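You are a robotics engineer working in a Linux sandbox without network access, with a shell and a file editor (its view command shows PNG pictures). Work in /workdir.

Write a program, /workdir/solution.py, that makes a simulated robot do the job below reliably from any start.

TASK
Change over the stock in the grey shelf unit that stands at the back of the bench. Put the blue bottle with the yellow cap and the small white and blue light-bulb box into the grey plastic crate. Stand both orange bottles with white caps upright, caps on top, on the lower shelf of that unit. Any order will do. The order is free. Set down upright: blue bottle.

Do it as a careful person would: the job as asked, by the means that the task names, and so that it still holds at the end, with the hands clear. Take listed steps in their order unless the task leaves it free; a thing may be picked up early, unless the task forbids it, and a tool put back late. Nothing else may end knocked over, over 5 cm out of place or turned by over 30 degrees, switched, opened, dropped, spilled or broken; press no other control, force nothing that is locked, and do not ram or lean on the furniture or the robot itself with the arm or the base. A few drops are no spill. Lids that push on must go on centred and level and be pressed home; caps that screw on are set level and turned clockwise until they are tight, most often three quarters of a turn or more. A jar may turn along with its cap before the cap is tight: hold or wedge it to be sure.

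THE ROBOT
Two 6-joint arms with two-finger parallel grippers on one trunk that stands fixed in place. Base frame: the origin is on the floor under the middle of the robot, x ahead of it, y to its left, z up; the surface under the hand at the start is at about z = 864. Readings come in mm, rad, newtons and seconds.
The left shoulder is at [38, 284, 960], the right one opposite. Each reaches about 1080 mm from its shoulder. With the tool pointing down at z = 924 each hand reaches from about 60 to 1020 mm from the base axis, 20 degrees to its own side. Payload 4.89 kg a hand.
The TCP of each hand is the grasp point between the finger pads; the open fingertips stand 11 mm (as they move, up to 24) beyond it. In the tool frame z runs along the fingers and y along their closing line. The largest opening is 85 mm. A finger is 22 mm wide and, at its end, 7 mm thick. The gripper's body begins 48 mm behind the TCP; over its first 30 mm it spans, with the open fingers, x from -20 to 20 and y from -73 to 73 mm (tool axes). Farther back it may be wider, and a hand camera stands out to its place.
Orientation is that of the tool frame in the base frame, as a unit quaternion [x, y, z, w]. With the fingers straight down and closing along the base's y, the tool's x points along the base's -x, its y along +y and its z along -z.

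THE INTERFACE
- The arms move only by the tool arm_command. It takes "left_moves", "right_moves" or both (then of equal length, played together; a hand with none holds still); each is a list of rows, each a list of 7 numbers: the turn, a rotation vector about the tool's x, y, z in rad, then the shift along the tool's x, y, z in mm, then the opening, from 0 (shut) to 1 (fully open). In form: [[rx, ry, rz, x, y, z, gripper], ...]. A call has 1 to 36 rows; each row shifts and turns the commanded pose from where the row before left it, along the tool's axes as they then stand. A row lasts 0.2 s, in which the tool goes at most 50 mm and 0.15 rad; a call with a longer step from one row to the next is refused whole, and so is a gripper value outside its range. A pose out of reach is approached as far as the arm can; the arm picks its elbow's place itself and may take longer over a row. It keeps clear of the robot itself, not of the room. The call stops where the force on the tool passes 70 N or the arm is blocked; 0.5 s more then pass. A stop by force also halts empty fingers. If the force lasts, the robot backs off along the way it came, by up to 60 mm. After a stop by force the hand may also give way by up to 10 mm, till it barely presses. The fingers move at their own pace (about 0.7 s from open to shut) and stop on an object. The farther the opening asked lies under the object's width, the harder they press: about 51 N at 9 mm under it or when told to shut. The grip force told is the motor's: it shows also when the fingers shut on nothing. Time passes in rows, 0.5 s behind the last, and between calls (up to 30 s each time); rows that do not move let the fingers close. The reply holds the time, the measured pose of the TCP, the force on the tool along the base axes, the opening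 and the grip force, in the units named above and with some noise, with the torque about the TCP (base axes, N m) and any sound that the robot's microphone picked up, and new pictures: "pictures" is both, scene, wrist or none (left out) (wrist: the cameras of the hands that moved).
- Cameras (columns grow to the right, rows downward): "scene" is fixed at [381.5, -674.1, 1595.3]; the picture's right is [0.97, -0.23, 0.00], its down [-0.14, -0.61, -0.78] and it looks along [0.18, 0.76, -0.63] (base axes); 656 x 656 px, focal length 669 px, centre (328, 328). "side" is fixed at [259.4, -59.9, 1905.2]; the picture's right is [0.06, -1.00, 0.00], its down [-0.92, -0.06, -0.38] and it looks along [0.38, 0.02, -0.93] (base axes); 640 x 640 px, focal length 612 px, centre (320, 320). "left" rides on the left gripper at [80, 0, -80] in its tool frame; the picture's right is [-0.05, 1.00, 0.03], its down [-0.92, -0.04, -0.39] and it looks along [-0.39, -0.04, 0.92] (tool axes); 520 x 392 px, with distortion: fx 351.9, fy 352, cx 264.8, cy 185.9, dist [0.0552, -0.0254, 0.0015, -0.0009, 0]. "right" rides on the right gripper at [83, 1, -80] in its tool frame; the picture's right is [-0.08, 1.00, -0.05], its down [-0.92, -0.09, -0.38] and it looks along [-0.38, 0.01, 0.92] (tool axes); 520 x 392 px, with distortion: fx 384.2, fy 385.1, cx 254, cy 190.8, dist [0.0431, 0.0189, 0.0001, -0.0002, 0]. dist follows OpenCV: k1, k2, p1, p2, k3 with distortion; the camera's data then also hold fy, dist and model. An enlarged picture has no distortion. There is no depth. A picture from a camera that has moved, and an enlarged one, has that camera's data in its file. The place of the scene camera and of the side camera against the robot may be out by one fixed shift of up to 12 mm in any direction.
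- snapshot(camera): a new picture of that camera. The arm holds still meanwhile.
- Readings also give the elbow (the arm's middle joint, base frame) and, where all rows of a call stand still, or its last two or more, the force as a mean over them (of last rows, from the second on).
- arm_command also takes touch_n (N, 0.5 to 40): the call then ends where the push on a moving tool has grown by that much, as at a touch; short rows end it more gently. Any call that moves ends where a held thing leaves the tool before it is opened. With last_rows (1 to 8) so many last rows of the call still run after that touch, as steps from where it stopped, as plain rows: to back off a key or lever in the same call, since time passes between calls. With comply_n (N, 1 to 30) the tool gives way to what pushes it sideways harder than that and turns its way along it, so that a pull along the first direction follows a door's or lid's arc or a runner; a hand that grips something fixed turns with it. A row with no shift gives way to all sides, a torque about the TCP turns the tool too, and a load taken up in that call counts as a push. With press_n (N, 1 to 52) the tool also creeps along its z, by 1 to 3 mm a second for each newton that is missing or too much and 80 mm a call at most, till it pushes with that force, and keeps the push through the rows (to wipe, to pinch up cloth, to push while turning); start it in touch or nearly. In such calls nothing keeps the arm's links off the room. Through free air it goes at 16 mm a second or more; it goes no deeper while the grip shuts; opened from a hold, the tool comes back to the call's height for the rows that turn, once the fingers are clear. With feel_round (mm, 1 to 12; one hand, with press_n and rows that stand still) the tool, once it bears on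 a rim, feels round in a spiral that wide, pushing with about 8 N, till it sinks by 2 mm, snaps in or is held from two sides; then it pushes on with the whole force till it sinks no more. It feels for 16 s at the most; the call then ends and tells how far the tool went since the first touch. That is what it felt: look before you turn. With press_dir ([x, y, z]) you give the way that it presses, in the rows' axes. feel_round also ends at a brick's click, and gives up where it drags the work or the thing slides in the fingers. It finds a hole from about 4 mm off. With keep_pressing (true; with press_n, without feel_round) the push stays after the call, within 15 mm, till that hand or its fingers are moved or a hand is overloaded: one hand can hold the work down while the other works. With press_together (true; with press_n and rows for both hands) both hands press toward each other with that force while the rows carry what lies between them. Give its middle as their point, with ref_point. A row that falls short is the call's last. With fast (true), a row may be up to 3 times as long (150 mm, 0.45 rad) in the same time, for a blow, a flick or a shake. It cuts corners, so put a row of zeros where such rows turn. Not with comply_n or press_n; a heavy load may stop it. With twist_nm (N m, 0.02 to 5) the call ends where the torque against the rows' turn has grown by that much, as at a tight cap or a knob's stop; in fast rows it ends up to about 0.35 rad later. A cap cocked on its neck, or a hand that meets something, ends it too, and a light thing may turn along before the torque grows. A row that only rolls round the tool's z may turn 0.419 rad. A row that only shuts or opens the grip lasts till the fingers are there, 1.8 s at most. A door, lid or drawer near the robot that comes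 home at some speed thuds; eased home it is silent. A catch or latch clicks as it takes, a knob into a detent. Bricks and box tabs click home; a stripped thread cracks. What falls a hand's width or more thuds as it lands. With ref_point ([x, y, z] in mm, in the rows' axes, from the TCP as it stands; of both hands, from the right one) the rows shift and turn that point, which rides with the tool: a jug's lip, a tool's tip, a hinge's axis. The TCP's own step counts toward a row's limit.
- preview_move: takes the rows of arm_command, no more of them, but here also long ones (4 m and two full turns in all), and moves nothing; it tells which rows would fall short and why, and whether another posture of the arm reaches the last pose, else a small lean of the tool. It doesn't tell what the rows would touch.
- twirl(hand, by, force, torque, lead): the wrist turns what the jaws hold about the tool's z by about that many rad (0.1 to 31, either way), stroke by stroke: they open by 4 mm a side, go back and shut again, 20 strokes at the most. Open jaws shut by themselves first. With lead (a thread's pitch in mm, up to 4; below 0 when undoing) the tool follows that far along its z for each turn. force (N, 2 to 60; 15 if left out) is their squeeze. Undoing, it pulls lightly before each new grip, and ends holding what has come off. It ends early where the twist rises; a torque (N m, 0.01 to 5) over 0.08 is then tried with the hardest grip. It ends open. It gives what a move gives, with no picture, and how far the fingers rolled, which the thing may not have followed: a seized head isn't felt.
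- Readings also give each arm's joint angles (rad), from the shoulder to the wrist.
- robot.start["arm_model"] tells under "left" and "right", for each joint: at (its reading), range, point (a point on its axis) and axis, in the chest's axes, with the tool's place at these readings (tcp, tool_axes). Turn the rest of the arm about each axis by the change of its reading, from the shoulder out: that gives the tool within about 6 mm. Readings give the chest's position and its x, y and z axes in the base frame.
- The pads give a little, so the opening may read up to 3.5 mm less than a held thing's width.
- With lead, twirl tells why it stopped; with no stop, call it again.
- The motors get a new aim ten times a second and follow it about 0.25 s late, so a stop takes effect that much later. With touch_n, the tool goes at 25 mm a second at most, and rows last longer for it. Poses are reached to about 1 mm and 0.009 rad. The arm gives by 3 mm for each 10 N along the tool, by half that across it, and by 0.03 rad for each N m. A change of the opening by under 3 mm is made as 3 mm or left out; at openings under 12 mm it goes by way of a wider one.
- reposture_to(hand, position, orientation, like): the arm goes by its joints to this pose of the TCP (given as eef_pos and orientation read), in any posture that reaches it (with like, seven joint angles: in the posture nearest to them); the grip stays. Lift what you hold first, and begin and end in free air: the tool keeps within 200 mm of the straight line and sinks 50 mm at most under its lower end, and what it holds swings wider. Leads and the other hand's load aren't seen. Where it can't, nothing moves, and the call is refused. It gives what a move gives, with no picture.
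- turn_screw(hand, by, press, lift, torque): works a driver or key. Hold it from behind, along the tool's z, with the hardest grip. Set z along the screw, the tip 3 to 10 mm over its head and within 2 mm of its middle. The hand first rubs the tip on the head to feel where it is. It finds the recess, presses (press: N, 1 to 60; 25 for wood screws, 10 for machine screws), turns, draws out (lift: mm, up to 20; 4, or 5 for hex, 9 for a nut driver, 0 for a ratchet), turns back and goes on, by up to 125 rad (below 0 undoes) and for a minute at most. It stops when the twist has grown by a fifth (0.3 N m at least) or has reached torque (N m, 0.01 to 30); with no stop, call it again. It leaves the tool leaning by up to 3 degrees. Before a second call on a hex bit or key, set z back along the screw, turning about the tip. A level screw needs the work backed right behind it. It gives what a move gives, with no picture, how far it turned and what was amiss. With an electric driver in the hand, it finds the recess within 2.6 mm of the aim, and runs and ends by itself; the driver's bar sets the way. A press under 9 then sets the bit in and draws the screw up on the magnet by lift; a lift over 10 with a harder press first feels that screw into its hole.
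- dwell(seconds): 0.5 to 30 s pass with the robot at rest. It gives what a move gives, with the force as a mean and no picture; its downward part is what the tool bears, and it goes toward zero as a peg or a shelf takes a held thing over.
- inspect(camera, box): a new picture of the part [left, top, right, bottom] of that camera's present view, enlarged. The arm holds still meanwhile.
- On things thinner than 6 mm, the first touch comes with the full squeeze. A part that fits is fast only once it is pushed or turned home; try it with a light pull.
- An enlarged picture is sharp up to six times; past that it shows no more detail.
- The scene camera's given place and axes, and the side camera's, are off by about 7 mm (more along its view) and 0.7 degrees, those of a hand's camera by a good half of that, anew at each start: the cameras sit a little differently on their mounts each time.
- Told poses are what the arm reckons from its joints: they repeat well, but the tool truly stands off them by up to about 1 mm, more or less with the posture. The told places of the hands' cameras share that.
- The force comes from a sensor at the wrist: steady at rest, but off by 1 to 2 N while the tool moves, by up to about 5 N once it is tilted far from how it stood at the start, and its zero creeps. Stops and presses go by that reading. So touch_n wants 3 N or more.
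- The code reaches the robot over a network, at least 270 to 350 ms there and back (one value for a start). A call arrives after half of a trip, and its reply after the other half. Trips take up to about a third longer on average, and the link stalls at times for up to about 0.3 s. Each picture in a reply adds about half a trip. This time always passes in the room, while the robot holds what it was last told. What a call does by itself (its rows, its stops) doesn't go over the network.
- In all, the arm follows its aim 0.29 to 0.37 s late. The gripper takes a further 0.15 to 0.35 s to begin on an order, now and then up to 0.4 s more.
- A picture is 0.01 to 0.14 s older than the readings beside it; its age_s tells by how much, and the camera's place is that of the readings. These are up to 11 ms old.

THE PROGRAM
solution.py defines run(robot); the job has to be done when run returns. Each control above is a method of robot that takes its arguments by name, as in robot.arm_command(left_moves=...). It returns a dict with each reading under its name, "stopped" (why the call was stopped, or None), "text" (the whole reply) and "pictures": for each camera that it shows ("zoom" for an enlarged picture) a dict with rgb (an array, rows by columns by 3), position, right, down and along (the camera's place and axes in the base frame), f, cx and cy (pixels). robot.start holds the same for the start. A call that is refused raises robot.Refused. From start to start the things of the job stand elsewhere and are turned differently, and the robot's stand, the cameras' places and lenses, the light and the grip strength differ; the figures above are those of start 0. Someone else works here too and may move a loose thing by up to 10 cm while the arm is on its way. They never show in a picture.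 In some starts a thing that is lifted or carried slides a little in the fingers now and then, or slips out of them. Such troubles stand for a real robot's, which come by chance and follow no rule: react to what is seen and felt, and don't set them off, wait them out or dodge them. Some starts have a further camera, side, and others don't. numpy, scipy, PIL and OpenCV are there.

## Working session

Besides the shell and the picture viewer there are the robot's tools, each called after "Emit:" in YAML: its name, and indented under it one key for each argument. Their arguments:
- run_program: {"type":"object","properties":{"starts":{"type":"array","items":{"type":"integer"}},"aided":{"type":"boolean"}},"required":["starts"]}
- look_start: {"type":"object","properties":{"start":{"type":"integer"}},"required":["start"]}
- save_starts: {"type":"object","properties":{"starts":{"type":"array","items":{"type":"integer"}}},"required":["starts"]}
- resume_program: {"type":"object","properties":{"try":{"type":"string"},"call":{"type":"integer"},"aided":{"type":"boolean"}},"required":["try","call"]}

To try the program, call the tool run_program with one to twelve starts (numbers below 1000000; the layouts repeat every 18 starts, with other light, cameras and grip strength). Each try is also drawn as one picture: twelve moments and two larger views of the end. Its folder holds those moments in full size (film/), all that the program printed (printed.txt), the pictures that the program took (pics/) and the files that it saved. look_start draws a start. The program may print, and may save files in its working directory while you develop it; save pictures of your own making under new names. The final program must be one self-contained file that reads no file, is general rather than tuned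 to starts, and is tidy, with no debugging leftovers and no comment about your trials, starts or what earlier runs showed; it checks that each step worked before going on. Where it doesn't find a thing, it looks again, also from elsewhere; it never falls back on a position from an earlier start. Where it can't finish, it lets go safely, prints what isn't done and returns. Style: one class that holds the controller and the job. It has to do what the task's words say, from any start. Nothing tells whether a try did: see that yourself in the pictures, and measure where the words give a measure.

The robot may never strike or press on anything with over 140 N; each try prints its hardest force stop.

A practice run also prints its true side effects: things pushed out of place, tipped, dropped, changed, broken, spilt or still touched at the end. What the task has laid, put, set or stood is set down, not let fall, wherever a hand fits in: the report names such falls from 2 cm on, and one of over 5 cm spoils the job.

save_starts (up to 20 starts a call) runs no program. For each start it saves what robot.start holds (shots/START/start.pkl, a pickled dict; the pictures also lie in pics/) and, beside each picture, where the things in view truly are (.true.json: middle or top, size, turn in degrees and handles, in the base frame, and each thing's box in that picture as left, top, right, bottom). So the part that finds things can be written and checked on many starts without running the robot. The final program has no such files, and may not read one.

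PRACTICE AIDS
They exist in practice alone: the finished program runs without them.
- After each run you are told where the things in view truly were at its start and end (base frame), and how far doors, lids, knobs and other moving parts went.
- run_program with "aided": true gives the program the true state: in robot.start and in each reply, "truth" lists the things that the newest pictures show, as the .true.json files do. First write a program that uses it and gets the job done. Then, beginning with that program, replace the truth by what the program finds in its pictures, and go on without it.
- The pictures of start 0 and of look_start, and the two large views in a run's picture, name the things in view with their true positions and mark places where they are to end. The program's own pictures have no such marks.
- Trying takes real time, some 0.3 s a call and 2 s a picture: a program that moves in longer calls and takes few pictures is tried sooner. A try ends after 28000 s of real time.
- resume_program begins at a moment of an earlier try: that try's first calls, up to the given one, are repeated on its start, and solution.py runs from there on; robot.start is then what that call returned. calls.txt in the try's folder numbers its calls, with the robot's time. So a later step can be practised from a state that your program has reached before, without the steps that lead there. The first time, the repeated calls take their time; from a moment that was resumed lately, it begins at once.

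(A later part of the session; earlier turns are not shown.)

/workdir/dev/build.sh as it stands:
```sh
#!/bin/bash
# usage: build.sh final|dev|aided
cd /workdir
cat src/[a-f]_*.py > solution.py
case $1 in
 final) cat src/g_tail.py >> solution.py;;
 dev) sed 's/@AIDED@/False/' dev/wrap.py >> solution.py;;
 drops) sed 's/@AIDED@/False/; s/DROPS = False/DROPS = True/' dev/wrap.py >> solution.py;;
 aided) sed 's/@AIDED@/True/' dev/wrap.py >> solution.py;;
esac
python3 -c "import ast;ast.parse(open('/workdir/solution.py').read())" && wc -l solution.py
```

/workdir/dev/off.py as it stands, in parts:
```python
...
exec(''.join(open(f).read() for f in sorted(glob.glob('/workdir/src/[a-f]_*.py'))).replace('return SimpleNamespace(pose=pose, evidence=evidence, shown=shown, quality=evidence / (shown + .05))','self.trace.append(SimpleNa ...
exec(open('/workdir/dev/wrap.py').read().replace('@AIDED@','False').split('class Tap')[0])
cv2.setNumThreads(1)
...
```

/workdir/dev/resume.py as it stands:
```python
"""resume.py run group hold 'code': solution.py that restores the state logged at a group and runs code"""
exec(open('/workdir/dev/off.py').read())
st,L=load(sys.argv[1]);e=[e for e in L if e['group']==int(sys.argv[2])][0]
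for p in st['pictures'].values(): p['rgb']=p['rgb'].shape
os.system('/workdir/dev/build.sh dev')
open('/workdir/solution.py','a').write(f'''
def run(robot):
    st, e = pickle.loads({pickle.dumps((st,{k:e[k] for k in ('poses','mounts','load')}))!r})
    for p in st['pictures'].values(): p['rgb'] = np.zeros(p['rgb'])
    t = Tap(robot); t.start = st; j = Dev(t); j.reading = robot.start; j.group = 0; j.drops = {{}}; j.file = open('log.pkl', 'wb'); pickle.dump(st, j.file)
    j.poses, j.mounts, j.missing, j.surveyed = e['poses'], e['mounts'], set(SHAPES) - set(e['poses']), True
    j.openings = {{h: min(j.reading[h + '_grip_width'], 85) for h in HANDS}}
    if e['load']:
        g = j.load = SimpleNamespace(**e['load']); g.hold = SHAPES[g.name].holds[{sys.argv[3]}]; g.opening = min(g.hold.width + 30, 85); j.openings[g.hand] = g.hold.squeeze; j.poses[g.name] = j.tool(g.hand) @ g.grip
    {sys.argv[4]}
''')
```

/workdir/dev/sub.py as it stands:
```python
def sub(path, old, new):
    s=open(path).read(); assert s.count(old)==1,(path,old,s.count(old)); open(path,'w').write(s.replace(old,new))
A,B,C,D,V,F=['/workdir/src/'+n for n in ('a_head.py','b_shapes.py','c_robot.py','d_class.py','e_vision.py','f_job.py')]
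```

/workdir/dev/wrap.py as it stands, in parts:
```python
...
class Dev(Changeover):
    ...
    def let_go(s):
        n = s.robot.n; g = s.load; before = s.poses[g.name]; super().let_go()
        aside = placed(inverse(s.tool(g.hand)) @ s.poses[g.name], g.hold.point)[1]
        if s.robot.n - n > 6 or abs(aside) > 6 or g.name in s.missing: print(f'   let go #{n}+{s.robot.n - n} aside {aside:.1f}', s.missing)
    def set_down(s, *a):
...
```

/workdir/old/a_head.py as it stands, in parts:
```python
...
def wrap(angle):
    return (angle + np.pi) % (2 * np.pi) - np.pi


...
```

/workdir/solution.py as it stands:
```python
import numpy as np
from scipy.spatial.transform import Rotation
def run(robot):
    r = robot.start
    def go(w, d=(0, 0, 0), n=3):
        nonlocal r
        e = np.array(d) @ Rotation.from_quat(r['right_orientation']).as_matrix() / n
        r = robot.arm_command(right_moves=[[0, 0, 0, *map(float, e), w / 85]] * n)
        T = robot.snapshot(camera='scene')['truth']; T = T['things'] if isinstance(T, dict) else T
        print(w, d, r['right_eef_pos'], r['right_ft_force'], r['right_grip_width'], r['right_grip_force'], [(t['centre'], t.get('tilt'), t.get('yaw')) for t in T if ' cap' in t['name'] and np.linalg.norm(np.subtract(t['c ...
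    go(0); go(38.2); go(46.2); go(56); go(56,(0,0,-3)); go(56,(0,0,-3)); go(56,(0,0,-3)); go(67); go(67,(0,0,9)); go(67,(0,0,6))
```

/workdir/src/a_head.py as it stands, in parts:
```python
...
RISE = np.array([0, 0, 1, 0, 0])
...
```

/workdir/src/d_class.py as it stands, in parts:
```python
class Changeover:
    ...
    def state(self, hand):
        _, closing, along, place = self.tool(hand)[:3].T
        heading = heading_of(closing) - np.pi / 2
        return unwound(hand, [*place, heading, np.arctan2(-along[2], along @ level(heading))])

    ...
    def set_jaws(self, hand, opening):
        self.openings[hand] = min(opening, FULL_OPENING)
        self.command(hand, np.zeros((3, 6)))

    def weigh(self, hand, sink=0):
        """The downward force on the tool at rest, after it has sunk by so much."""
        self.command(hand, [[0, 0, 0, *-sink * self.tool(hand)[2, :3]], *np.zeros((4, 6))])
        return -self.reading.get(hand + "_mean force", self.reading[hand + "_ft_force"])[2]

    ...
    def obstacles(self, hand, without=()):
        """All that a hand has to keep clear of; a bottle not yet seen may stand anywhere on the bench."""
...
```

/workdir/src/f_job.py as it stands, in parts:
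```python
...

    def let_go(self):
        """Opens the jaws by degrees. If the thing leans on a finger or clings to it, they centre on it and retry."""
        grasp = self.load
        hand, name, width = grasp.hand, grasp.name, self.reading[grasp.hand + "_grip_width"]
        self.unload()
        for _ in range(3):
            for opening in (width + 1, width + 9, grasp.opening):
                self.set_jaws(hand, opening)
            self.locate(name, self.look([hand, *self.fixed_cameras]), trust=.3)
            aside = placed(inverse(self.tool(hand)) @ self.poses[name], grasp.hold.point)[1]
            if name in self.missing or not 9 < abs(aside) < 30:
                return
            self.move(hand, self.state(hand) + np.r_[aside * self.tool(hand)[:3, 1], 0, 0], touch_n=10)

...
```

```bash
cd /workdir; python3 - <<'EOF'
exec(open('/workdir/dev/sub.py').read())
sub(F,'''    def let_go(self):
        """Opens the jaws by degrees. If the thing leans on a finger or clings to it, they centre on it and retry."""
''','''    def wipe_off(self, grasp):
        """A short stroke down and back with slack jaws, which frees a cap that clings to a pad."""
        room = self.room(grasp.hand, self.openings[grasp.hand], self.obstacles(grasp.hand, [grasp.name]))
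        depths = np.arange(9)[:, None]
        depth = depths[room(self.state(grasp.hand) - depths * RISE).min(1) > 1].max(initial=0)
        for sink in (depth, -depth):
            self.weigh(grasp.hand, sink)

    def let_go(self):
        """Opens the jaws by degrees. If the thing is then seen against one finger, they centre on it and retry."""
''')
sub(F,'''            for opening in (width + 1, width + 9, grasp.opening):
                self.set_jaws(hand, opening)
''','''            self.set_jaws(hand, width + 9)
            if grasp.hold.axis is None:
                self.wipe_off(grasp)
            self.set_jaws(hand, grasp.opening)
''')
sub(F,'not 9 < abs(aside) < 30','not 8 < abs(aside) < 30')
sub('/workdir/dev/wrap.py','if s.robot.n - n > 6 or','if s.robot.n - n > 7 or')
EOF
python3 dev/resume.py 025_start615 17 0 "w = j.weigh; j.weigh = lambda h, s=0: print(s, w(h, s)); j.let_go(); print(j.robot.n, [(t['centre'], t['tilt'], t['yaw']) for t in j.robot.truth['things'] if 'cleaner' in t['name']] if isinstance(j.robot.truth, dict) else [(t['centre'], t['tilt'], t['yaw']) for t in j.robot.truth if 'cleaner' in t['name']])"
```

```text
1460 solution.py
```

Emit:
resume_program:
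  try: "025_start615"
  call: 69
  aided: true

```text
start 615: the program ran to its end; ended at 184 s after 7 calls; force stops 0; side effects: none; picture: runs/027_start615/film.png
truly, at the start (base frame, mm): bathroom cleaner bottle middle [642.0, 39.0, 888.0], turned -79.0 degrees; lower display shelf top [926.0, -39.0, 924.0], turned -93.0 degrees; boxed bulb middle [967.0, -26.0, 981.0], turned -81.0 degrees; tote top [631.0, 90.0, 865.0], turned 11.0 degrees; toilet gel bottle middle [889.0, 197.0, 1017.0], turned 131.0 degrees; bathroom cleaner bottle middle [405.0, -485.0, 966.0], turned 49.0 degrees; bathroom cleaner cap middle [405.0, -485.0, 1068.0], turned 49.0 degrees; grey tote middle [631.0, 90.0, 908.0], turned 11.0 degrees
truly, at the end (base frame, mm): bathroom cleaner bottle middle [912.0, -218.0, 1036.0], turned -112.0 degrees; lower display shelf top [926.0, -39.0, 924.0], turned -93.0 degrees; boxed bulb middle [967.0, -26.0, 981.0], turned -81.0 degrees; tote top [631.0, 92.0, 866.0], turned 11.0 degrees; toilet gel bottle middle [889.0, 197.0, 1017.0], turned 131.0 degrees; bathroom cleaner bottle middle [405.0, -485.0, 966.0], turned 49.0 degrees; bathroom cleaner cap middle [912.0, -218.0, 1138.0], turned -105.0 degrees; hand soap box middle [725.0, 721.0, 1338.0], turned -87.0 degrees; labeller roll lid middle [824.0, -515.0, 959.0], turned to -0.0 degrees (shut 0.0, open 105.0); print key middle [739.0, -481.0, 955.0], slid to -0.0 (shut 0.0, open 2.0); clear key middle [737.0, -536.0, 955.0], slid to -0.0 (shut 0.0, open 2.0); white basket middle [764.0, 786.0, 1348.0], turned -91.0 degrees; toilet gel cap middle [889.0, 197.0, 1118.0], turned 131.0 degrees; price labeller middle [783.0, -573.0, 961.0], turned -93.0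 degrees
truly, parts that move: labeller roll lid turns from 0 (shut) to 105 (open) degrees: -0 at the start, -0 to -0 on the way, -0 at the end; print key slides from 0 (shut) to 2 (open) mm: -0 at the start, -0 to -0 on the way, -0 at the end; clear key slides from 0 (shut) to 2 (open) mm: -0 at the start, -0 to -0 on the way, -0 at the end
8 2.03
-8 4.37
7 [([912.0, -218.0, 1036.0], 0, -112.0), ([405.0, -485.0, 966.0], 0, 49.0), ([912.0, -218.0, 1138.0], 0, -105.0)]
```

```bash
cd /workdir; python3 dev/resume.py 018_start522 17 0 "w = j.weigh; j.weigh = lambda h, s=0: print(s, w(h, s)); j.let_go(); print(j.robot.n)"
```

```text
1460 solution.py
```

Emit:
resume_program:
  try: "018_start522"
  call: 66
  aided: true

```text
start 522: the program ran to its end; ended at 230 s after 7 calls; force stops 0; side effects: none; picture: runs/028_start522/film.png
truly, at the start (base frame, mm): bathroom cleaner bottle middle [502.0, 36.0, 899.0], turned -74.0 degrees; lower display shelf top [864.0, 125.0, 934.0], turned -87.0 degrees; boxed bulb middle [843.0, -43.0, 992.0], turned -17.0 degrees; tote top [487.0, 86.0, 876.0], turned 16.0 degrees; toilet gel bottle middle [886.0, 128.0, 1028.0], turned 151.0 degrees; bathroom cleaner bottle middle [479.0, -321.0, 977.0], turned -89.0 degrees; bathroom cleaner cap middle [479.0, -321.0, 1079.0], turned -89.0 degrees; grey tote middle [487.0, 86.0, 919.0], turned 16.0 degrees; battery box middle [362.0, -328.0, 884.0], turned -87.0 degrees; bathroom cleaner cap middle [599.0, 64.0, 899.0], turned -74.0 degrees
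truly, at the end (base frame, mm): bathroom cleaner bottle middle [823.0, 332.0, 1047.0], turned -106.0 degrees; lower display shelf top [864.0, 125.0, 934.0], turned -87.0 degrees; boxed bulb middle [843.0, -43.0, 992.0], turned -17.0 degrees; tote top [487.0, 86.0, 876.0], turned 16.0 degrees; toilet gel bottle middle [886.0, 128.0, 1028.0], turned 151.0 degrees; bathroom cleaner bottle middle [479.0, -321.0, 977.0], turned -89.0 degrees; bathroom cleaner cap middle [823.0, 332.0, 1149.0], turned -105.0 degrees; toilet gel cap middle [886.0, 128.0, 1129.0], turned 151.0 degrees; bathroom cleaner cap middle [479.0, -321.0, 1079.0], turned -89.0 degrees
8 -1.97
-8 0.16
7
```

```bash
cd /workdir; dev/build.sh final; awk 'length>118 {print FNR": "length}' solution.py; grep -n -i "trace\|pickle\|open(\|truth\|TODO\|debug\|start [0-9]" solution.py; python3 - <<'EOF'
import ast,collections,re
s=open('/workdir/solution.py').read();t=ast.parse(s)
words=collections.Counter(re.findall(r'\w+',s))
names=[n.name for n in ast.walk(t) if isinstance(n,(ast.FunctionDef,ast.ClassDef))]+[n.id for n in ast.walk(t) if isinstance(n,ast.Name) and isinstance(n.ctx,ast.Store)]
print('used once:',sorted({n for n in names if words[n]<2}))
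EOF
sed -n '/    def wipe_off/,$p' solution.py
```

```text
1345 solution.py
used once: ['__init__']
    def wipe_off(self, grasp):
        """A short stroke down and back with slack jaws, which frees a cap that clings to a pad."""
        room = self.room(grasp.hand, self.openings[grasp.hand], self.obstacles(grasp.hand, [grasp.name]))
        depths = np.arange(9)[:, None]
        depth = depths[room(self.state(grasp.hand) - depths * RISE).min(1) > 1].max(initial=0)
        for sink in (depth, -depth):
            self.weigh(grasp.hand, sink)

    def let_go(self):
        """Opens the jaws by degrees. If the thing is then seen against one finger, they centre on it and retry."""
        grasp = self.load
        hand, name, width = grasp.hand, grasp.name, self.reading[grasp.hand + "_grip_width"]
        self.unload()
        for _ in range(3):
            self.set_jaws(hand, width + 9)
            if grasp.hold.axis is None:
                self.wipe_off(grasp)
            self.set_jaws(hand, grasp.opening)
            self.locate(name, self.look([hand, *self.fixed_cameras]), trust=.3)
            aside = placed(inverse(self.tool(hand)) @ self.poses[name], grasp.hold.point)[1]
            if name in self.missing or not 8 < abs(aside) < 30:
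                return
            self.move(hand, self.state(hand) + np.r_[aside * self.tool(hand)[:3, 1], 0, 0], touch_n=10)

    def withdraw(self, hand):
        """Draws an empty hand back along its fingers as far as is free, then on to where it has room."""
        room, state = self.present_room(hand), self.state(hand)
        line = between(state, backed(state, 120), 5)
        gaps = room(line).min(1)
        free = gaps > np.minimum(np.maximum.accumulate(gaps) - 2, 20)
        line = line[:np.argmin(np.r_[free, False])]
        stopped = self.follow(hand, np.vstack([line, self.way_out(room, line[-1], 30)]))
        if stopped:
            raise RuntimeError(stopped)

    # ---- The job ----

    def look_round(self, hand, sights):
        """Views from a hand of each (point, turn from the arm's line to it, pitch, distance)."""
        views = []
        for target, turn, pitch, distance in sights:
            heading = heading_of(target - arm_at(hand, self.state(hand)).corners[0]) + turn * DEG
            state = self.viewpoint(hand, target, heading, pitch * DEG, distance)
            if state is not None and self.attempt(self.move, hand, state):
                views += self.look([hand])
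        self.stand_aside(hand)
        return views

    def tour(self):
        """Views from both hands of the shelf and of the bench before it."""
        shelf, middle, side = placed(self.poses[SHELF], np.array([(0, 0, 170), (-380, 0, 60), (-450, -430, 80)]))
        sights = [(side, 0, 90, 550), (middle, -40, 90, 480), (middle, 40, 105, 480), (shelf, 0, 45, 500)]
        return [view for hand in HANDS for view in self.look_round(hand, sights)]

    def survey(self):
        """Finds the shelf unit and everything round it, and learns how the cameras really sit."""
        for hand in HANDS:
            self.stand_aside(hand)
        views = self.look(self.cameras)
        self.locate(SHELF, views, trust=0)
        for turn, hand in product((-30, 60), HANDS):
            if SHELF in self.missing and self.attempt(self.move, hand, self.state(hand) + (0, 0, 0, turn * DEG, 0)):
                views += self.look([hand])
                self.locate(SHELF, views, trust=0)
        if SHELF in self.missing:
            raise RuntimeError("the shelf unit is nowhere to be seen")
        views += self.tour() + self.look(self.fixed_cameras)
        self.calibrate(views)
        self.attempt(self.take_stock)
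        if CRATE in self.missing:
            raise RuntimeError("the crate is nowhere to be seen")

    def take_stock(self):
        """Looks at everything, and looks for what is missing: first where it last was, then everywhere."""
        views = self.look(self.cameras)
        self.observe(views)
        for name in (*STOCK, CRATE):
            if name in self.missing and name in self.poses:
                place = self.middle(name)
                views += self.look_round(HANDS[int(place[1] < 0)], [(place, -30, 45, 450), (place, 30, 75, 450)])
                self.observe(views)
        if self.missing - {BATTERIES}:
            self.observe(self.tour() + self.look(self.fixed_cameras))

    def transfer(self, grasp):
        """Takes a thing to its place; failing that, to a free spot on the bench, or else straight down."""
        self.attempt(self.pick, grasp)
        landed = any(self.load and self.attempt(self.carry, final) and self.attempt(self.set_down)
                     for final in (True, True, False))
        if self.load and not landed:
            self.attempt(self.set_down, 400)
        if self.load:
            self.let_go()
        self.withdraw(grasp.hand)
        if landed:
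            self.observe(self.look([grasp.hand, *self.fixed_cameras]))

    def attempt(self, step, *arguments):
        """Runs a step and tells whether it worked."""
        try:
            step(*arguments)
        except (RuntimeError, self.robot.Refused) as trouble:
            print(f"{step.__name__}: {trouble}")
            return False
        return True

    def run(self):
        patience = 18 if self.attempt(self.survey) else 0
        while patience > 0 and self.to_do():
            grasp = self.next_grasp()
            patience -= 1 if grasp else 5
            if grasp:
                if not self.attempt(self.transfer, grasp):
                    self.attempt(self.withdraw, grasp.hand)
                self.attempt(self.stand_aside, grasp.hand)
            self.attempt(self.take_stock)
        print("Not done: " + ", ".join(self.to_do()) if self.to_do() else "The stock is changed over.")


def run(robot):
    Changeover(robot).run()
```

Emit:
run_program:
  starts: [702,703,704,705,706,707,708,709,710]

```text
start 702: the program ran to its end; ended at 405 s after 229 calls; force stops 0; side effects: none; picture: runs/029_start702/film.png
truly, at the start (base frame, mm): bathroom cleaner bottle middle [502.0, 36.0, 899.0], turned -74.0 degrees; lower display shelf top [864.0, 125.0, 934.0], turned -87.0 degrees; boxed bulb middle [843.0, -43.0, 992.0], turned -17.0 degrees; tote top [487.0, 86.0, 876.0], turned 16.0 degrees; toilet gel bottle middle [886.0, 128.0, 1028.0], turned 151.0 degrees; bathroom cleaner bottle middle [479.0, -321.0, 977.0], turned -89.0 degrees; bathroom cleaner cap middle [479.0, -321.0, 1079.0], turned -89.0 degrees; grey tote middle [487.0, 86.0, 919.0], turned 16.0 degrees; battery box middle [362.0, -328.0, 884.0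], turned -87.0 degrees; print key middle [718.0, -332.0, 966.0], slid to -0.0 (shut 0.0, open 2.0)
truly, at the end (base frame, mm): bathroom cleaner bottle middle [831.0, 323.0, 1047.0], turned -85.0 degrees; lower display shelf top [864.0, 125.0, 934.0], turned -87.0 degrees; boxed bulb middle [568.0, 72.0, 934.0]; tote top [487.0, 86.0, 876.0], turned 16.0 degrees; toilet gel bottle middle [382.0, 90.0, 970.0], turned 121.0 degrees; bathroom cleaner bottle middle [862.0, 65.0, 1047.0], turned -150.0 degrees; kitchen scale middle [595.0, -688.0, 873.0], turned -86.0 degrees; clear key middle [721.0, -387.0, 966.0], slid to -0.0 (shut 0.0, open 2.0); price labeller middle [771.0, -420.0, 972.0], turned -87.0 degrees; white basket middle [652.0, 934.0, 1359.0], turned -88.0 degrees; print key middle [718.0, -332.0, 966.0], slid to -0.0 (shut 0.0, open 2.0); labeller roll lid middle [806.0, -358.0, 970.0], turned to -0.0 degrees (shut 0.0, open 105.0)
truly, parts that move: print key slides from 0 (shut) to 2 (open) mm: -0 at the start, -0 to -0 on the way, -0 at the end; kitchen scale tare button slides from 0 (shut) to 2 (open) mm: -0 at the start, -0 to -0 on the way, -0 at the end; clear key slides from 0 (shut) to 2 (open) mm: -0 at the start, -0 to -0 on the way, -0 at the end; labeller roll lid turns from 0 (shut) to 105 (open) degrees: -0 at the start, -0 to -0 on the way, -0 at the end
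The stock is changed over.

start 703: the program ran to its end; ended at 481 s after 263 calls; force stops 0; side effects: none; picture: runs/029_start703/film.png
truly, at the start (base frame, mm): bathroom cleaner bottle middle [499.0, 235.0, 889.0], turned -136.0 degrees; lower display shelf top [973.0, 130.0, 925.0], turned -86.0 degrees; boxed bulb middle [938.0, 21.0, 982.0], turned 108.0 degrees; tote top [536.0, 255.0, 867.0], turned -50.0 degrees; toilet gel bottle middle [958.0, 130.0, 1019.0], turned -18.0 degrees; bathroom cleaner bottle middle [594.0, 25.0, 968.0], turned 24.0 degrees; bathroom cleaner cap middle [594.0, 25.0, 1069.0], turned 24.0 degrees; battery box middle [517.0, -225.0, 875.0], turned -86.0 degrees; grey tote middle [536.0, 255.0, 910.0], turned -50.0 degrees; bathroom cleaner cap middle [570.0, 163.0, 889.0], turned -136.0 degrees; print key middle [840.0, -331.0, 956.0], slid to -0.0 (shut 0.0, open 2.0); clear key middle [844.0, -386.0, 956.0], slid to -0.0 (shut 0.0, open 2.0)
truly, at the end (base frame, mm): bathroom cleaner bottle middle [950.0, 335.0, 1038.0], turned -90.0 degrees; lower display shelf top [973.0, 130.0, 925.0], turned -86.0 degrees; boxed bulb middle [611.0, 220.0, 924.0]; tote top [536.0, 255.0, 867.0], turned -50.0 degrees; toilet gel bottle middle [434.0, 267.0, 961.0], turned -29.0 degrees; bathroom cleaner bottle middle [976.0, 9.0, 1038.0], turned 9.0 degrees; hand soap box middle [702.0, 930.0, 1340.0], turned -86.0 degrees
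truly, parts that move: print key slides from 0 (shut) to 2 (open) mm: -0 at the start, -0 to -0 on the way, -0 at the end; clear key slides from 0 (shut) to 2 (open) mm: -0 at the start, -0 to -0 on the way, -0 at the end; labeller roll lid turns from 0 (shut) to 105 (open) degrees: -0 at the start, -0 to -0 on the way, -0 at the end; order carton front flap turns from -90 (shut) to 60 (open) degrees: 6 at the start, 6 to 6 on the way, 6 at the end; left bench drawer slides from 0 (shut) to 330 (open) mm: 0 at the start, 0 to 0 on the way, 0 at the end
carry: stopped in row 5 (right hand): the held thing left the tool; the commanded pose is now the measured one
carry: the blue bottle is not in the hand
The stock is changed over.

start 704: the program ran to its end; ended at 438 s after 241 calls; force stops 0; side effects: none; picture: runs/029_start704/film.png
truly, at the start (base frame, mm): bathroom cleaner bottle middle [635.0, -30.0, 896.0], turned -62.0 degrees; lower display shelf top [939.0, 34.0, 932.0], turned -92.0 degrees; boxed bulb middle [905.0, -59.0, 989.0], turned -125.0 degrees; tote top [610.0, 16.0, 874.0], turned 28.0 degrees; toilet gel bottle middle [1004.0, 225.0, 1026.0], turned 90.0 degrees; bathroom cleaner bottle middle [337.0, -9.0, 975.0], turned 2.0 degrees; bathroom cleaner cap middle [337.0, -9.0, 1076.0], turned 2.0 degrees; battery box middle [447.0, -269.0, 882.0], turned -92.0 degrees; grey tote middle [610.0, 16.0, 917.0], turned 28.0 degrees; bathroom cleaner cap middle [724.0, 18.0, 896.0], turned -62.0 degrees
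truly, at the end (base frame, mm): bathroom cleaner bottle middle [915.0, 76.0, 1045.0], turned -97.0 degrees; lower display shelf top [939.0, 34.0, 932.0], turned -92.0 degrees; boxed bulb middle [693.0, 21.0, 931.0]; tote top [610.0, 16.0, 874.0], turned 28.0 degrees; toilet gel bottle middle [511.0, 42.0, 968.0], turned 29.0 degrees; bathroom cleaner bottle middle [906.0, -205.0, 1045.0], turned -2.0 degrees; hand soap box middle [753.0, 796.0, 1347.0], turned -89.0 degrees; clear key middle [754.0, -464.0, 963.0], slid to -0.0 (shut 0.0, open 2.0); print key middle [756.0, -409.0, 963.0], slid to -0.0 (shut 0.0, open 2.0); white basket middle [795.0, 859.0, 1357.0], turned -93.0 degrees; price labeller middle [801.0, -501.0, 969.0], turned -92.0 degrees; labeller roll lid middle [841.0, -442.0, 967.0], turned to -0.0 degrees (shut 0.0, open 105.0)
truly, parts that move: clear key slides from 0 (shut) to 2 (open) mm: -0 at the start, -0 to -0 on the way, -0 at the end; print key slides from 0 (shut) to 2 (open) mm: -0 at the start, -0 to -0 on the way, -0 at the end; labeller roll lid turns from 0 (shut) to 105 (open) degrees: -0 at the start, -0 to -0 on the way, -0 at the end; left bench drawer slides from 0 (shut) to 330 (open) mm: 0 at the start, 0 to 0 on the way, 0 at the end
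pick: the light-bulb box is not where it was
The stock is changed over.

start 705: the program ran to its end; ended at 435 s after 233 calls; force stops 0; side effects: none; picture: runs/029_start705/film.png
truly, at the start (base frame, mm): bathroom cleaner bottle middle [642.0, 39.0, 888.0], turned -79.0 degrees; lower display shelf top [926.0, -39.0, 924.0], turned -93.0 degrees; boxed bulb middle [967.0, -26.0, 981.0], turned -81.0 degrees; tote top [631.0, 90.0, 865.0], turned 11.0 degrees; toilet gel bottle middle [889.0, 197.0, 1017.0], turned 131.0 degrees; bathroom cleaner bottle middle [405.0, -485.0, 966.0], turned 49.0 degrees; bathroom cleaner cap middle [405.0, -485.0, 1068.0], turned 49.0 degrees; print key middle [739.0, -481.0, 955.0], slid to -0.0 (shut 0.0, open 2.0); battery box middle [511.0, -450.0, 873.0], turned -93.0 degrees; clear key middle [737.0, -536.0, 955.0], slid to -0.0 (shut 0.0, open 2.0); grey tote middle [631.0, 90.0, 908.0], turned 11.0 degrees; labeller roll lid middle [824.0, -515.0, 959.0], turned to -0.0 degrees (shut 0.0, open 105.0); price labeller middle [783.0, -573.0, 961.0], turned -93.0 degrees
truly, at the end (base frame, mm): bathroom cleaner bottle middle [898.0, -218.0, 1036.0], turned -103.0 degrees; lower display shelf top [926.0, -39.0, 924.0], turned -93.0 degrees; boxed bulb middle [705.0, 105.0, 923.0]; tote top [631.0, 90.0, 866.0], turned 11.0 degrees; toilet gel bottle middle [541.0, 37.0, 959.0], turned 101.0 degrees; bathroom cleaner bottle middle [923.0, 0.0, 1036.0], turned 29.0 degrees; white basket middle [764.0, 786.0, 1348.0], turned -91.0 degrees
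truly, parts that move: print key slides from 0 (shut) to 2 (open) mm: -0 at the start, -0 to -0 on the way, -0 at the end; clear key slides from 0 (shut) to 2 (open) mm: -0 at the start, -0 to -0 on the way, -0 at the end; labeller roll lid turns from 0 (shut) to 105 (open) degrees: -0 at the start, -0 to -0 on the way, -0 at the end; left bench drawer slides from 0 (shut) to 330 (open) mm: 0 at the start, 0 to 0 on the way, 0 at the end
The stock is changed over.

start 706: the program ran to its end; ended at 403 s after 223 calls; force stops 0; side effects: none; picture: runs/029_start706/film.png
truly, at the start (base frame, mm): bathroom cleaner bottle middle [615.0, 238.0, 900.0], turned -69.0 degrees; lower display shelf top [907.0, 240.0, 936.0], turned -84.0 degrees; boxed bulb middle [918.0, 129.0, 993.0], turned -129.0 degrees; tote top [597.0, 287.0, 878.0], turned 21.0 degrees; toilet gel bottle middle [878.0, 479.0, 1030.0], turned -167.0 degrees; bathroom cleaner bottle middle [517.0, -222.0, 979.0], turned -115.0 degrees; bathroom cleaner cap middle [517.0, -222.0, 1080.0], turned -115.0 degrees; battery box middle [431.0, -245.0, 886.0], turned -84.0 degrees; grey tote middle [597.0, 287.0, 921.0], turned 21.0 degrees; bathroom cleaner cap middle [710.0, 274.0, 900.0], turned -69.0 degrees; toilet gel cap middle [878.0, 479.0, 1131.0], turned -167.0 degrees; print key middle [791.0, -226.0, 967.0], slid to -0.0 (shut 0.0, open 2.0); clear key middle [797.0, -280.0, 967.0], slid to -0.0 (shut 0.0, open 2.0)
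truly, at the end (base frame, mm): bathroom cleaner bottle middle [867.0, 293.0, 1049.0], turned -84.0 degrees; lower display shelf top [907.0, 240.0, 936.0], turned -84.0 degrees; boxed bulb middle [664.0, 310.0, 935.0]; tote top [597.0, 287.0, 878.0], turned 21.0 degrees; toilet gel bottle middle [514.0, 220.0, 972.0], turned 151.0 degrees; bathroom cleaner bottle middle [924.0, 41.0, 1049.0], turned -100.0 degrees; toilet gel cap middle [514.0, 220.0, 1073.0], turned 151.0 degrees
truly, parts that move: print key slides from 0 (shut) to 2 (open) mm: -0 at the start, -0 to -0 on the way, -0 at the end; clear key slides from 0 (shut) to 2 (open) mm: -0 at the start, -0 to -0 on the way, -0 at the end; kitchen scale tare button slides from 0 (shut) to 2 (open) mm: -0 at the start, -0 to -0 on the way, -0 at the end; labeller roll lid turns from 0 (shut) to 105 (open) degrees: -0 at the start, -0 to -0 on the way, -0 at the end; left bench drawer slides from 0 (shut) to 330 (open) mm: 0 at the start, 0 to 0 on the way, 0 at the end
The stock is changed over.

start 707: the program ran to its end; ended at 405 s after 231 calls; force stops 0; side effects: none; picture: runs/029_start707/film.png
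truly, at the start (base frame, mm): bathroom cleaner bottle middle [506.0, 184.0, 903.0], turned 55.0 degrees; boxed bulb middle [887.0, 118.0, 995.0], turned -62.0 degrees; tote top [476.0, 142.0, 880.0], turned 145.0 degrees; toilet gel bottle middle [946.0, 274.0, 1032.0], turned 177.0 degrees; bathroom cleaner bottle middle [342.0, -541.0, 981.0], turned -121.0 degrees; bathroom cleaner cap middle [342.0, -541.0, 1082.0], turned -121.0 degrees; print key middle [753.0, -332.0, 970.0], slid to -0.0 (shut 0.0, open 2.0); clear key middle [755.0, -387.0, 970.0], slid to -0.0 (shut 0.0, open 2.0); bathroom cleaner cap middle [422.0, 242.0, 903.0], turned 55.0 degrees; battery box middle [444.0, -504.0, 888.0], turned -88.0 degrees; grey tote middle [476.0, 142.0, 923.0], turned 145.0 degrees; labeller roll lid middle [841.0, -360.0, 974.0], turned to -0.0 degrees (shut 0.0, open 105.0); price labeller middle [804.0, -421.0, 975.0], turned -88.0 degrees
truly, at the end (base frame, mm): bathroom cleaner bottle middle [902.0, -78.0, 1051.0], turned -99.0 degrees; lower display shelf top [907.0, 122.0, 938.0], turned -88.0 degrees; boxed bulb middle [557.0, 126.0, 937.0]; tote top [476.0, 141.0, 880.0], turned 145.0 degrees; toilet gel bottle middle [372.0, 170.0, 974.0], turned 57.0 degrees; bathroom cleaner bottle middle [902.0, 142.0, 1051.0], turned -153.0 degrees; battery box middle [444.0, -504.0, 888.0], turned -88.0 degrees; clear key middle [755.0, -387.0, 970.0], slid to -0.0 (shut 0.0, open 2.0); kitchen scale middle [650.0, -745.0, 877.0], turned -88.0 degrees; price labeller middle [804.0, -421.0, 975.0], turned -88.0 degrees; toilet gel cap middle [372.0, 170.0, 1075.0], turned 57.0 degrees; print key middle [753.0, -332.0, 970.0], slid to -0.0 (shut 0.0,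 open 2.0)
truly, parts that move: print key slides from 0 (shut) to 2 (open) mm: -0 at the start, -0 to -0 on the way, -0 at the end; clear key slides from 0 (shut) to 2 (open) mm: -0 at the start, -0 to -0 on the way, -0 at the end; labeller roll lid turns from 0 (shut) to 105 (open) degrees: -0 at the start, -0 to -0 on the way, -0 at the end; kitchen scale tare button slides from 0 (shut) to 2 (open) mm: -0 at the start, -0 to -0 on the way, -0 at the end; left bench drawer slides from 0 (shut) to 330 (open) mm: 0 at the start, 0 to 0 on the way, 0 at the end; right bench drawer slides from 0 (shut) to 330 (open) mm: 0 at the start, 0 to 0 on the way, 0 at the end
The stock is changed over.

start 708: the program ran to its end; ended at 508 s after 292 calls; force stops 0; side effects: none; picture: runs/029_start708/film.png
truly, at the start (base frame, mm): bathroom cleaner bottle middle [601.0, 37.0, 888.0], turned -101.0 degrees; lower display shelf top [908.0, 50.0, 923.0], turned -90.0 degrees; boxed bulb middle [915.0, 44.0, 981.0], turned -5.0 degrees; tote top [611.0, 88.0, 865.0], turned -11.0 degrees; toilet gel bottle middle [957.0, 191.0, 1017.0], turned -37.0 degrees; bathroom cleaner bottle middle [604.0, -198.0, 966.0], turned 104.0 degrees; bathroom cleaner cap middle [604.0, -198.0, 1068.0], turned 104.0 degrees; grey tote middle [611.0, 88.0, 908.0], turned -11.0 degrees
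truly, at the end (base frame, mm): bathroom cleaner bottle middle [887.0, -154.0, 1036.0], turned -116.0 degrees; lower display shelf top [908.0, 50.0, 923.0], turned -90.0 degrees; boxed bulb middle [682.0, 72.0, 923.0]; tote top [611.0, 88.0, 865.0], turned -11.0 degrees; toilet gel bottle middle [505.0, 74.0, 959.0], turned -82.0 degrees; bathroom cleaner bottle middle [882.0, 131.0, 1036.0], turned -83.0 degrees; clear key middle [746.0, -456.0, 955.0], slid to -0.0 (shut 0.0, open 2.0); print key middle [746.0, -401.0, 955.0], slid to -0.0 (shut 0.0, open 2.0); battery box middle [432.0, -432.0, 873.0], turned -90.0 degrees; price labeller middle [795.0, -491.0, 961.0], turned -90.0 degrees; labeller roll lid middle [833.0, -430.0, 959.0], turned to -0.0 degrees (shut 0.0, open 105.0)
truly, parts that move: clear key slides from 0 (shut) to 2 (open) mm: -0 at the start, -0 to -0 on the way, -0 at the end; print key slides from 0 (shut) to 2 (open) mm: -0 at the start, -0 to -0 on the way, -0 at the end; labeller roll lid turns from 0 (shut) to 105 (open) degrees: -0 at the start, -0 to -0 on the way, -0 at the end
carry: stopped in row 5 (right hand): the held thing left the tool; the commanded pose is now the measured one
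carry: the first orange bottle is not in the hand
carry: stopped in row 6 (right hand): the held thing left the tool; the commanded pose is now the measured one
carry: the first orange bottle is not in the hand
The stock is changed over.

start 709: the program ran to its end; ended at 419 s after 232 calls; force stops 0; side effects: none; picture: runs/029_start709/film.png
truly, at the start (base frame, mm): bathroom cleaner bottle middle [562.0, 29.0, 888.0], turned -178.0 degrees; lower display shelf top [935.0, 162.0, 924.0], turned -92.0 degrees; boxed bulb middle [970.0, 113.0, 981.0], turned -144.0 degrees; tote top [614.0, 31.0, 866.0], turned -88.0 degrees; toilet gel bottle middle [889.0, 224.0, 1018.0], turned 10.0 degrees; bathroom cleaner bottle middle [467.0, -233.0, 967.0], turned -107.0 degrees; bathroom cleaner cap middle [467.0, -233.0, 1068.0], turned -107.0 degrees; bathroom cleaner cap middle [565.0, -72.0, 888.0], turned -178.0 degrees; battery box middle [615.0, -259.0, 874.0], turned -92.0 degrees; print key middle [756.0, -283.0, 955.0], slid to -0.0 (shut 0.0, open 2.0)
truly, at the end (base frame, mm): bathroom cleaner bottle middle [906.0, -80.0, 1037.0], turned -130.0 degrees; lower display shelf top [935.0, 162.0, 924.0], turned -92.0 degrees; boxed bulb middle [612.0, 106.0, 923.0]; tote top [614.0, 31.0, 866.0], turned -88.0 degrees; toilet gel bottle middle [653.0, -68.0, 960.0], turned -5.0 degrees; bathroom cleaner bottle middle [909.0, 145.0, 1037.0], turned -107.0 degrees; hand soap box middle [741.0, 922.0, 1339.0], turned -89.0 degrees
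truly, parts that move: print key slides from 0 (shut) to 2 (open) mm: -0 at the start, -0 to -0 on the way, -0 at the end; labeller roll lid turns from 0 (shut) to 105 (open) degrees: -0 at the start, -0 to -0 on the way, -0 at the end; clear key slides from 0 (shut) to 2 (open) mm: -0 at the start, -0 to -0 on the way, -0 at the end
The stock is changed over.

start 710: the program ran to its end; ended at 405 s after 227 calls; force stops 0; side effects: none; picture: runs/029_start710/film.png
truly, at the start (base frame, mm): bathroom cleaner bottle middle [586.0, 121.0, 885.0], turned 153.0 degrees; lower display shelf top [1022.0, -113.0, 920.0], turned -97.0 degrees; boxed bulb middle [970.0, -376.0, 978.0], turned -29.0 degrees; tote top [632.0, 98.0, 862.0], turned -117.0 degrees; toilet gel bottle middle [1050.0, -136.0, 1014.0], turned 139.0 degrees; bathroom cleaner bottle middle [513.0, -264.0, 963.0], turned -169.0 degrees; bathroom cleaner cap middle [513.0, -264.0, 1065.0], turned -169.0 degrees; bathroom cleaner cap middle [540.0, 31.0, 885.0], turned 153.0 degrees; grey tote middle [632.0, 98.0, 905.0], turned -117.0 degrees; battery box middle [590.0, -494.0, 870.0], turned -97.0 degrees
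truly, at the end (base frame, mm): bathroom cleaner bottle middle [1014.0, 66.0, 1033.0], turned -113.0 degrees; lower display shelf top [1022.0, -113.0, 920.0], turned -97.0 degrees; boxed bulb middle [635.0, 180.0, 920.0]; tote top [632.0, 98.0, 862.0], turned -117.0 degrees; toilet gel bottle middle [557.0, 25.0, 956.0], turned 155.0 degrees; bathroom cleaner bottle middle [992.0, -169.0, 1033.0], turned -154.0 degrees; battery box middle [590.0, -494.0, 870.0], turned -97.0 degrees; clear key middle [798.0, -595.0, 952.0], slid to -0.0 (shut 0.0, open 2.0); print key middle [804.0, -540.0, 952.0], slid to -0.0 (shut 0.0, open 2.0); price labeller middle [842.0, -635.0, 958.0], turned -97.0 degrees; labeller roll lid middle [887.0, -580.0, 956.0], turned to -0.0 degrees (shut 0.0, open 105.0)
truly, parts that move: print key slides from 0 (shut) to 2 (open) mm: -0 at the start, -0 to -0 on the way, -0 at the end; clear key slides from 0 (shut) to 2 (open) mm: -0 at the start, -0 to -0 on the way, -0 at the end; left bench drawer slides from 0 (shut) to 330 (open) mm: 0 at the start, 0 to 0 on the way, 0 at the end; labeller roll lid turns from 0 (shut) to 105 (open) degrees: -0 at the start, -0 to -0 on the way, -0 at the end
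The stock is changed over.
```

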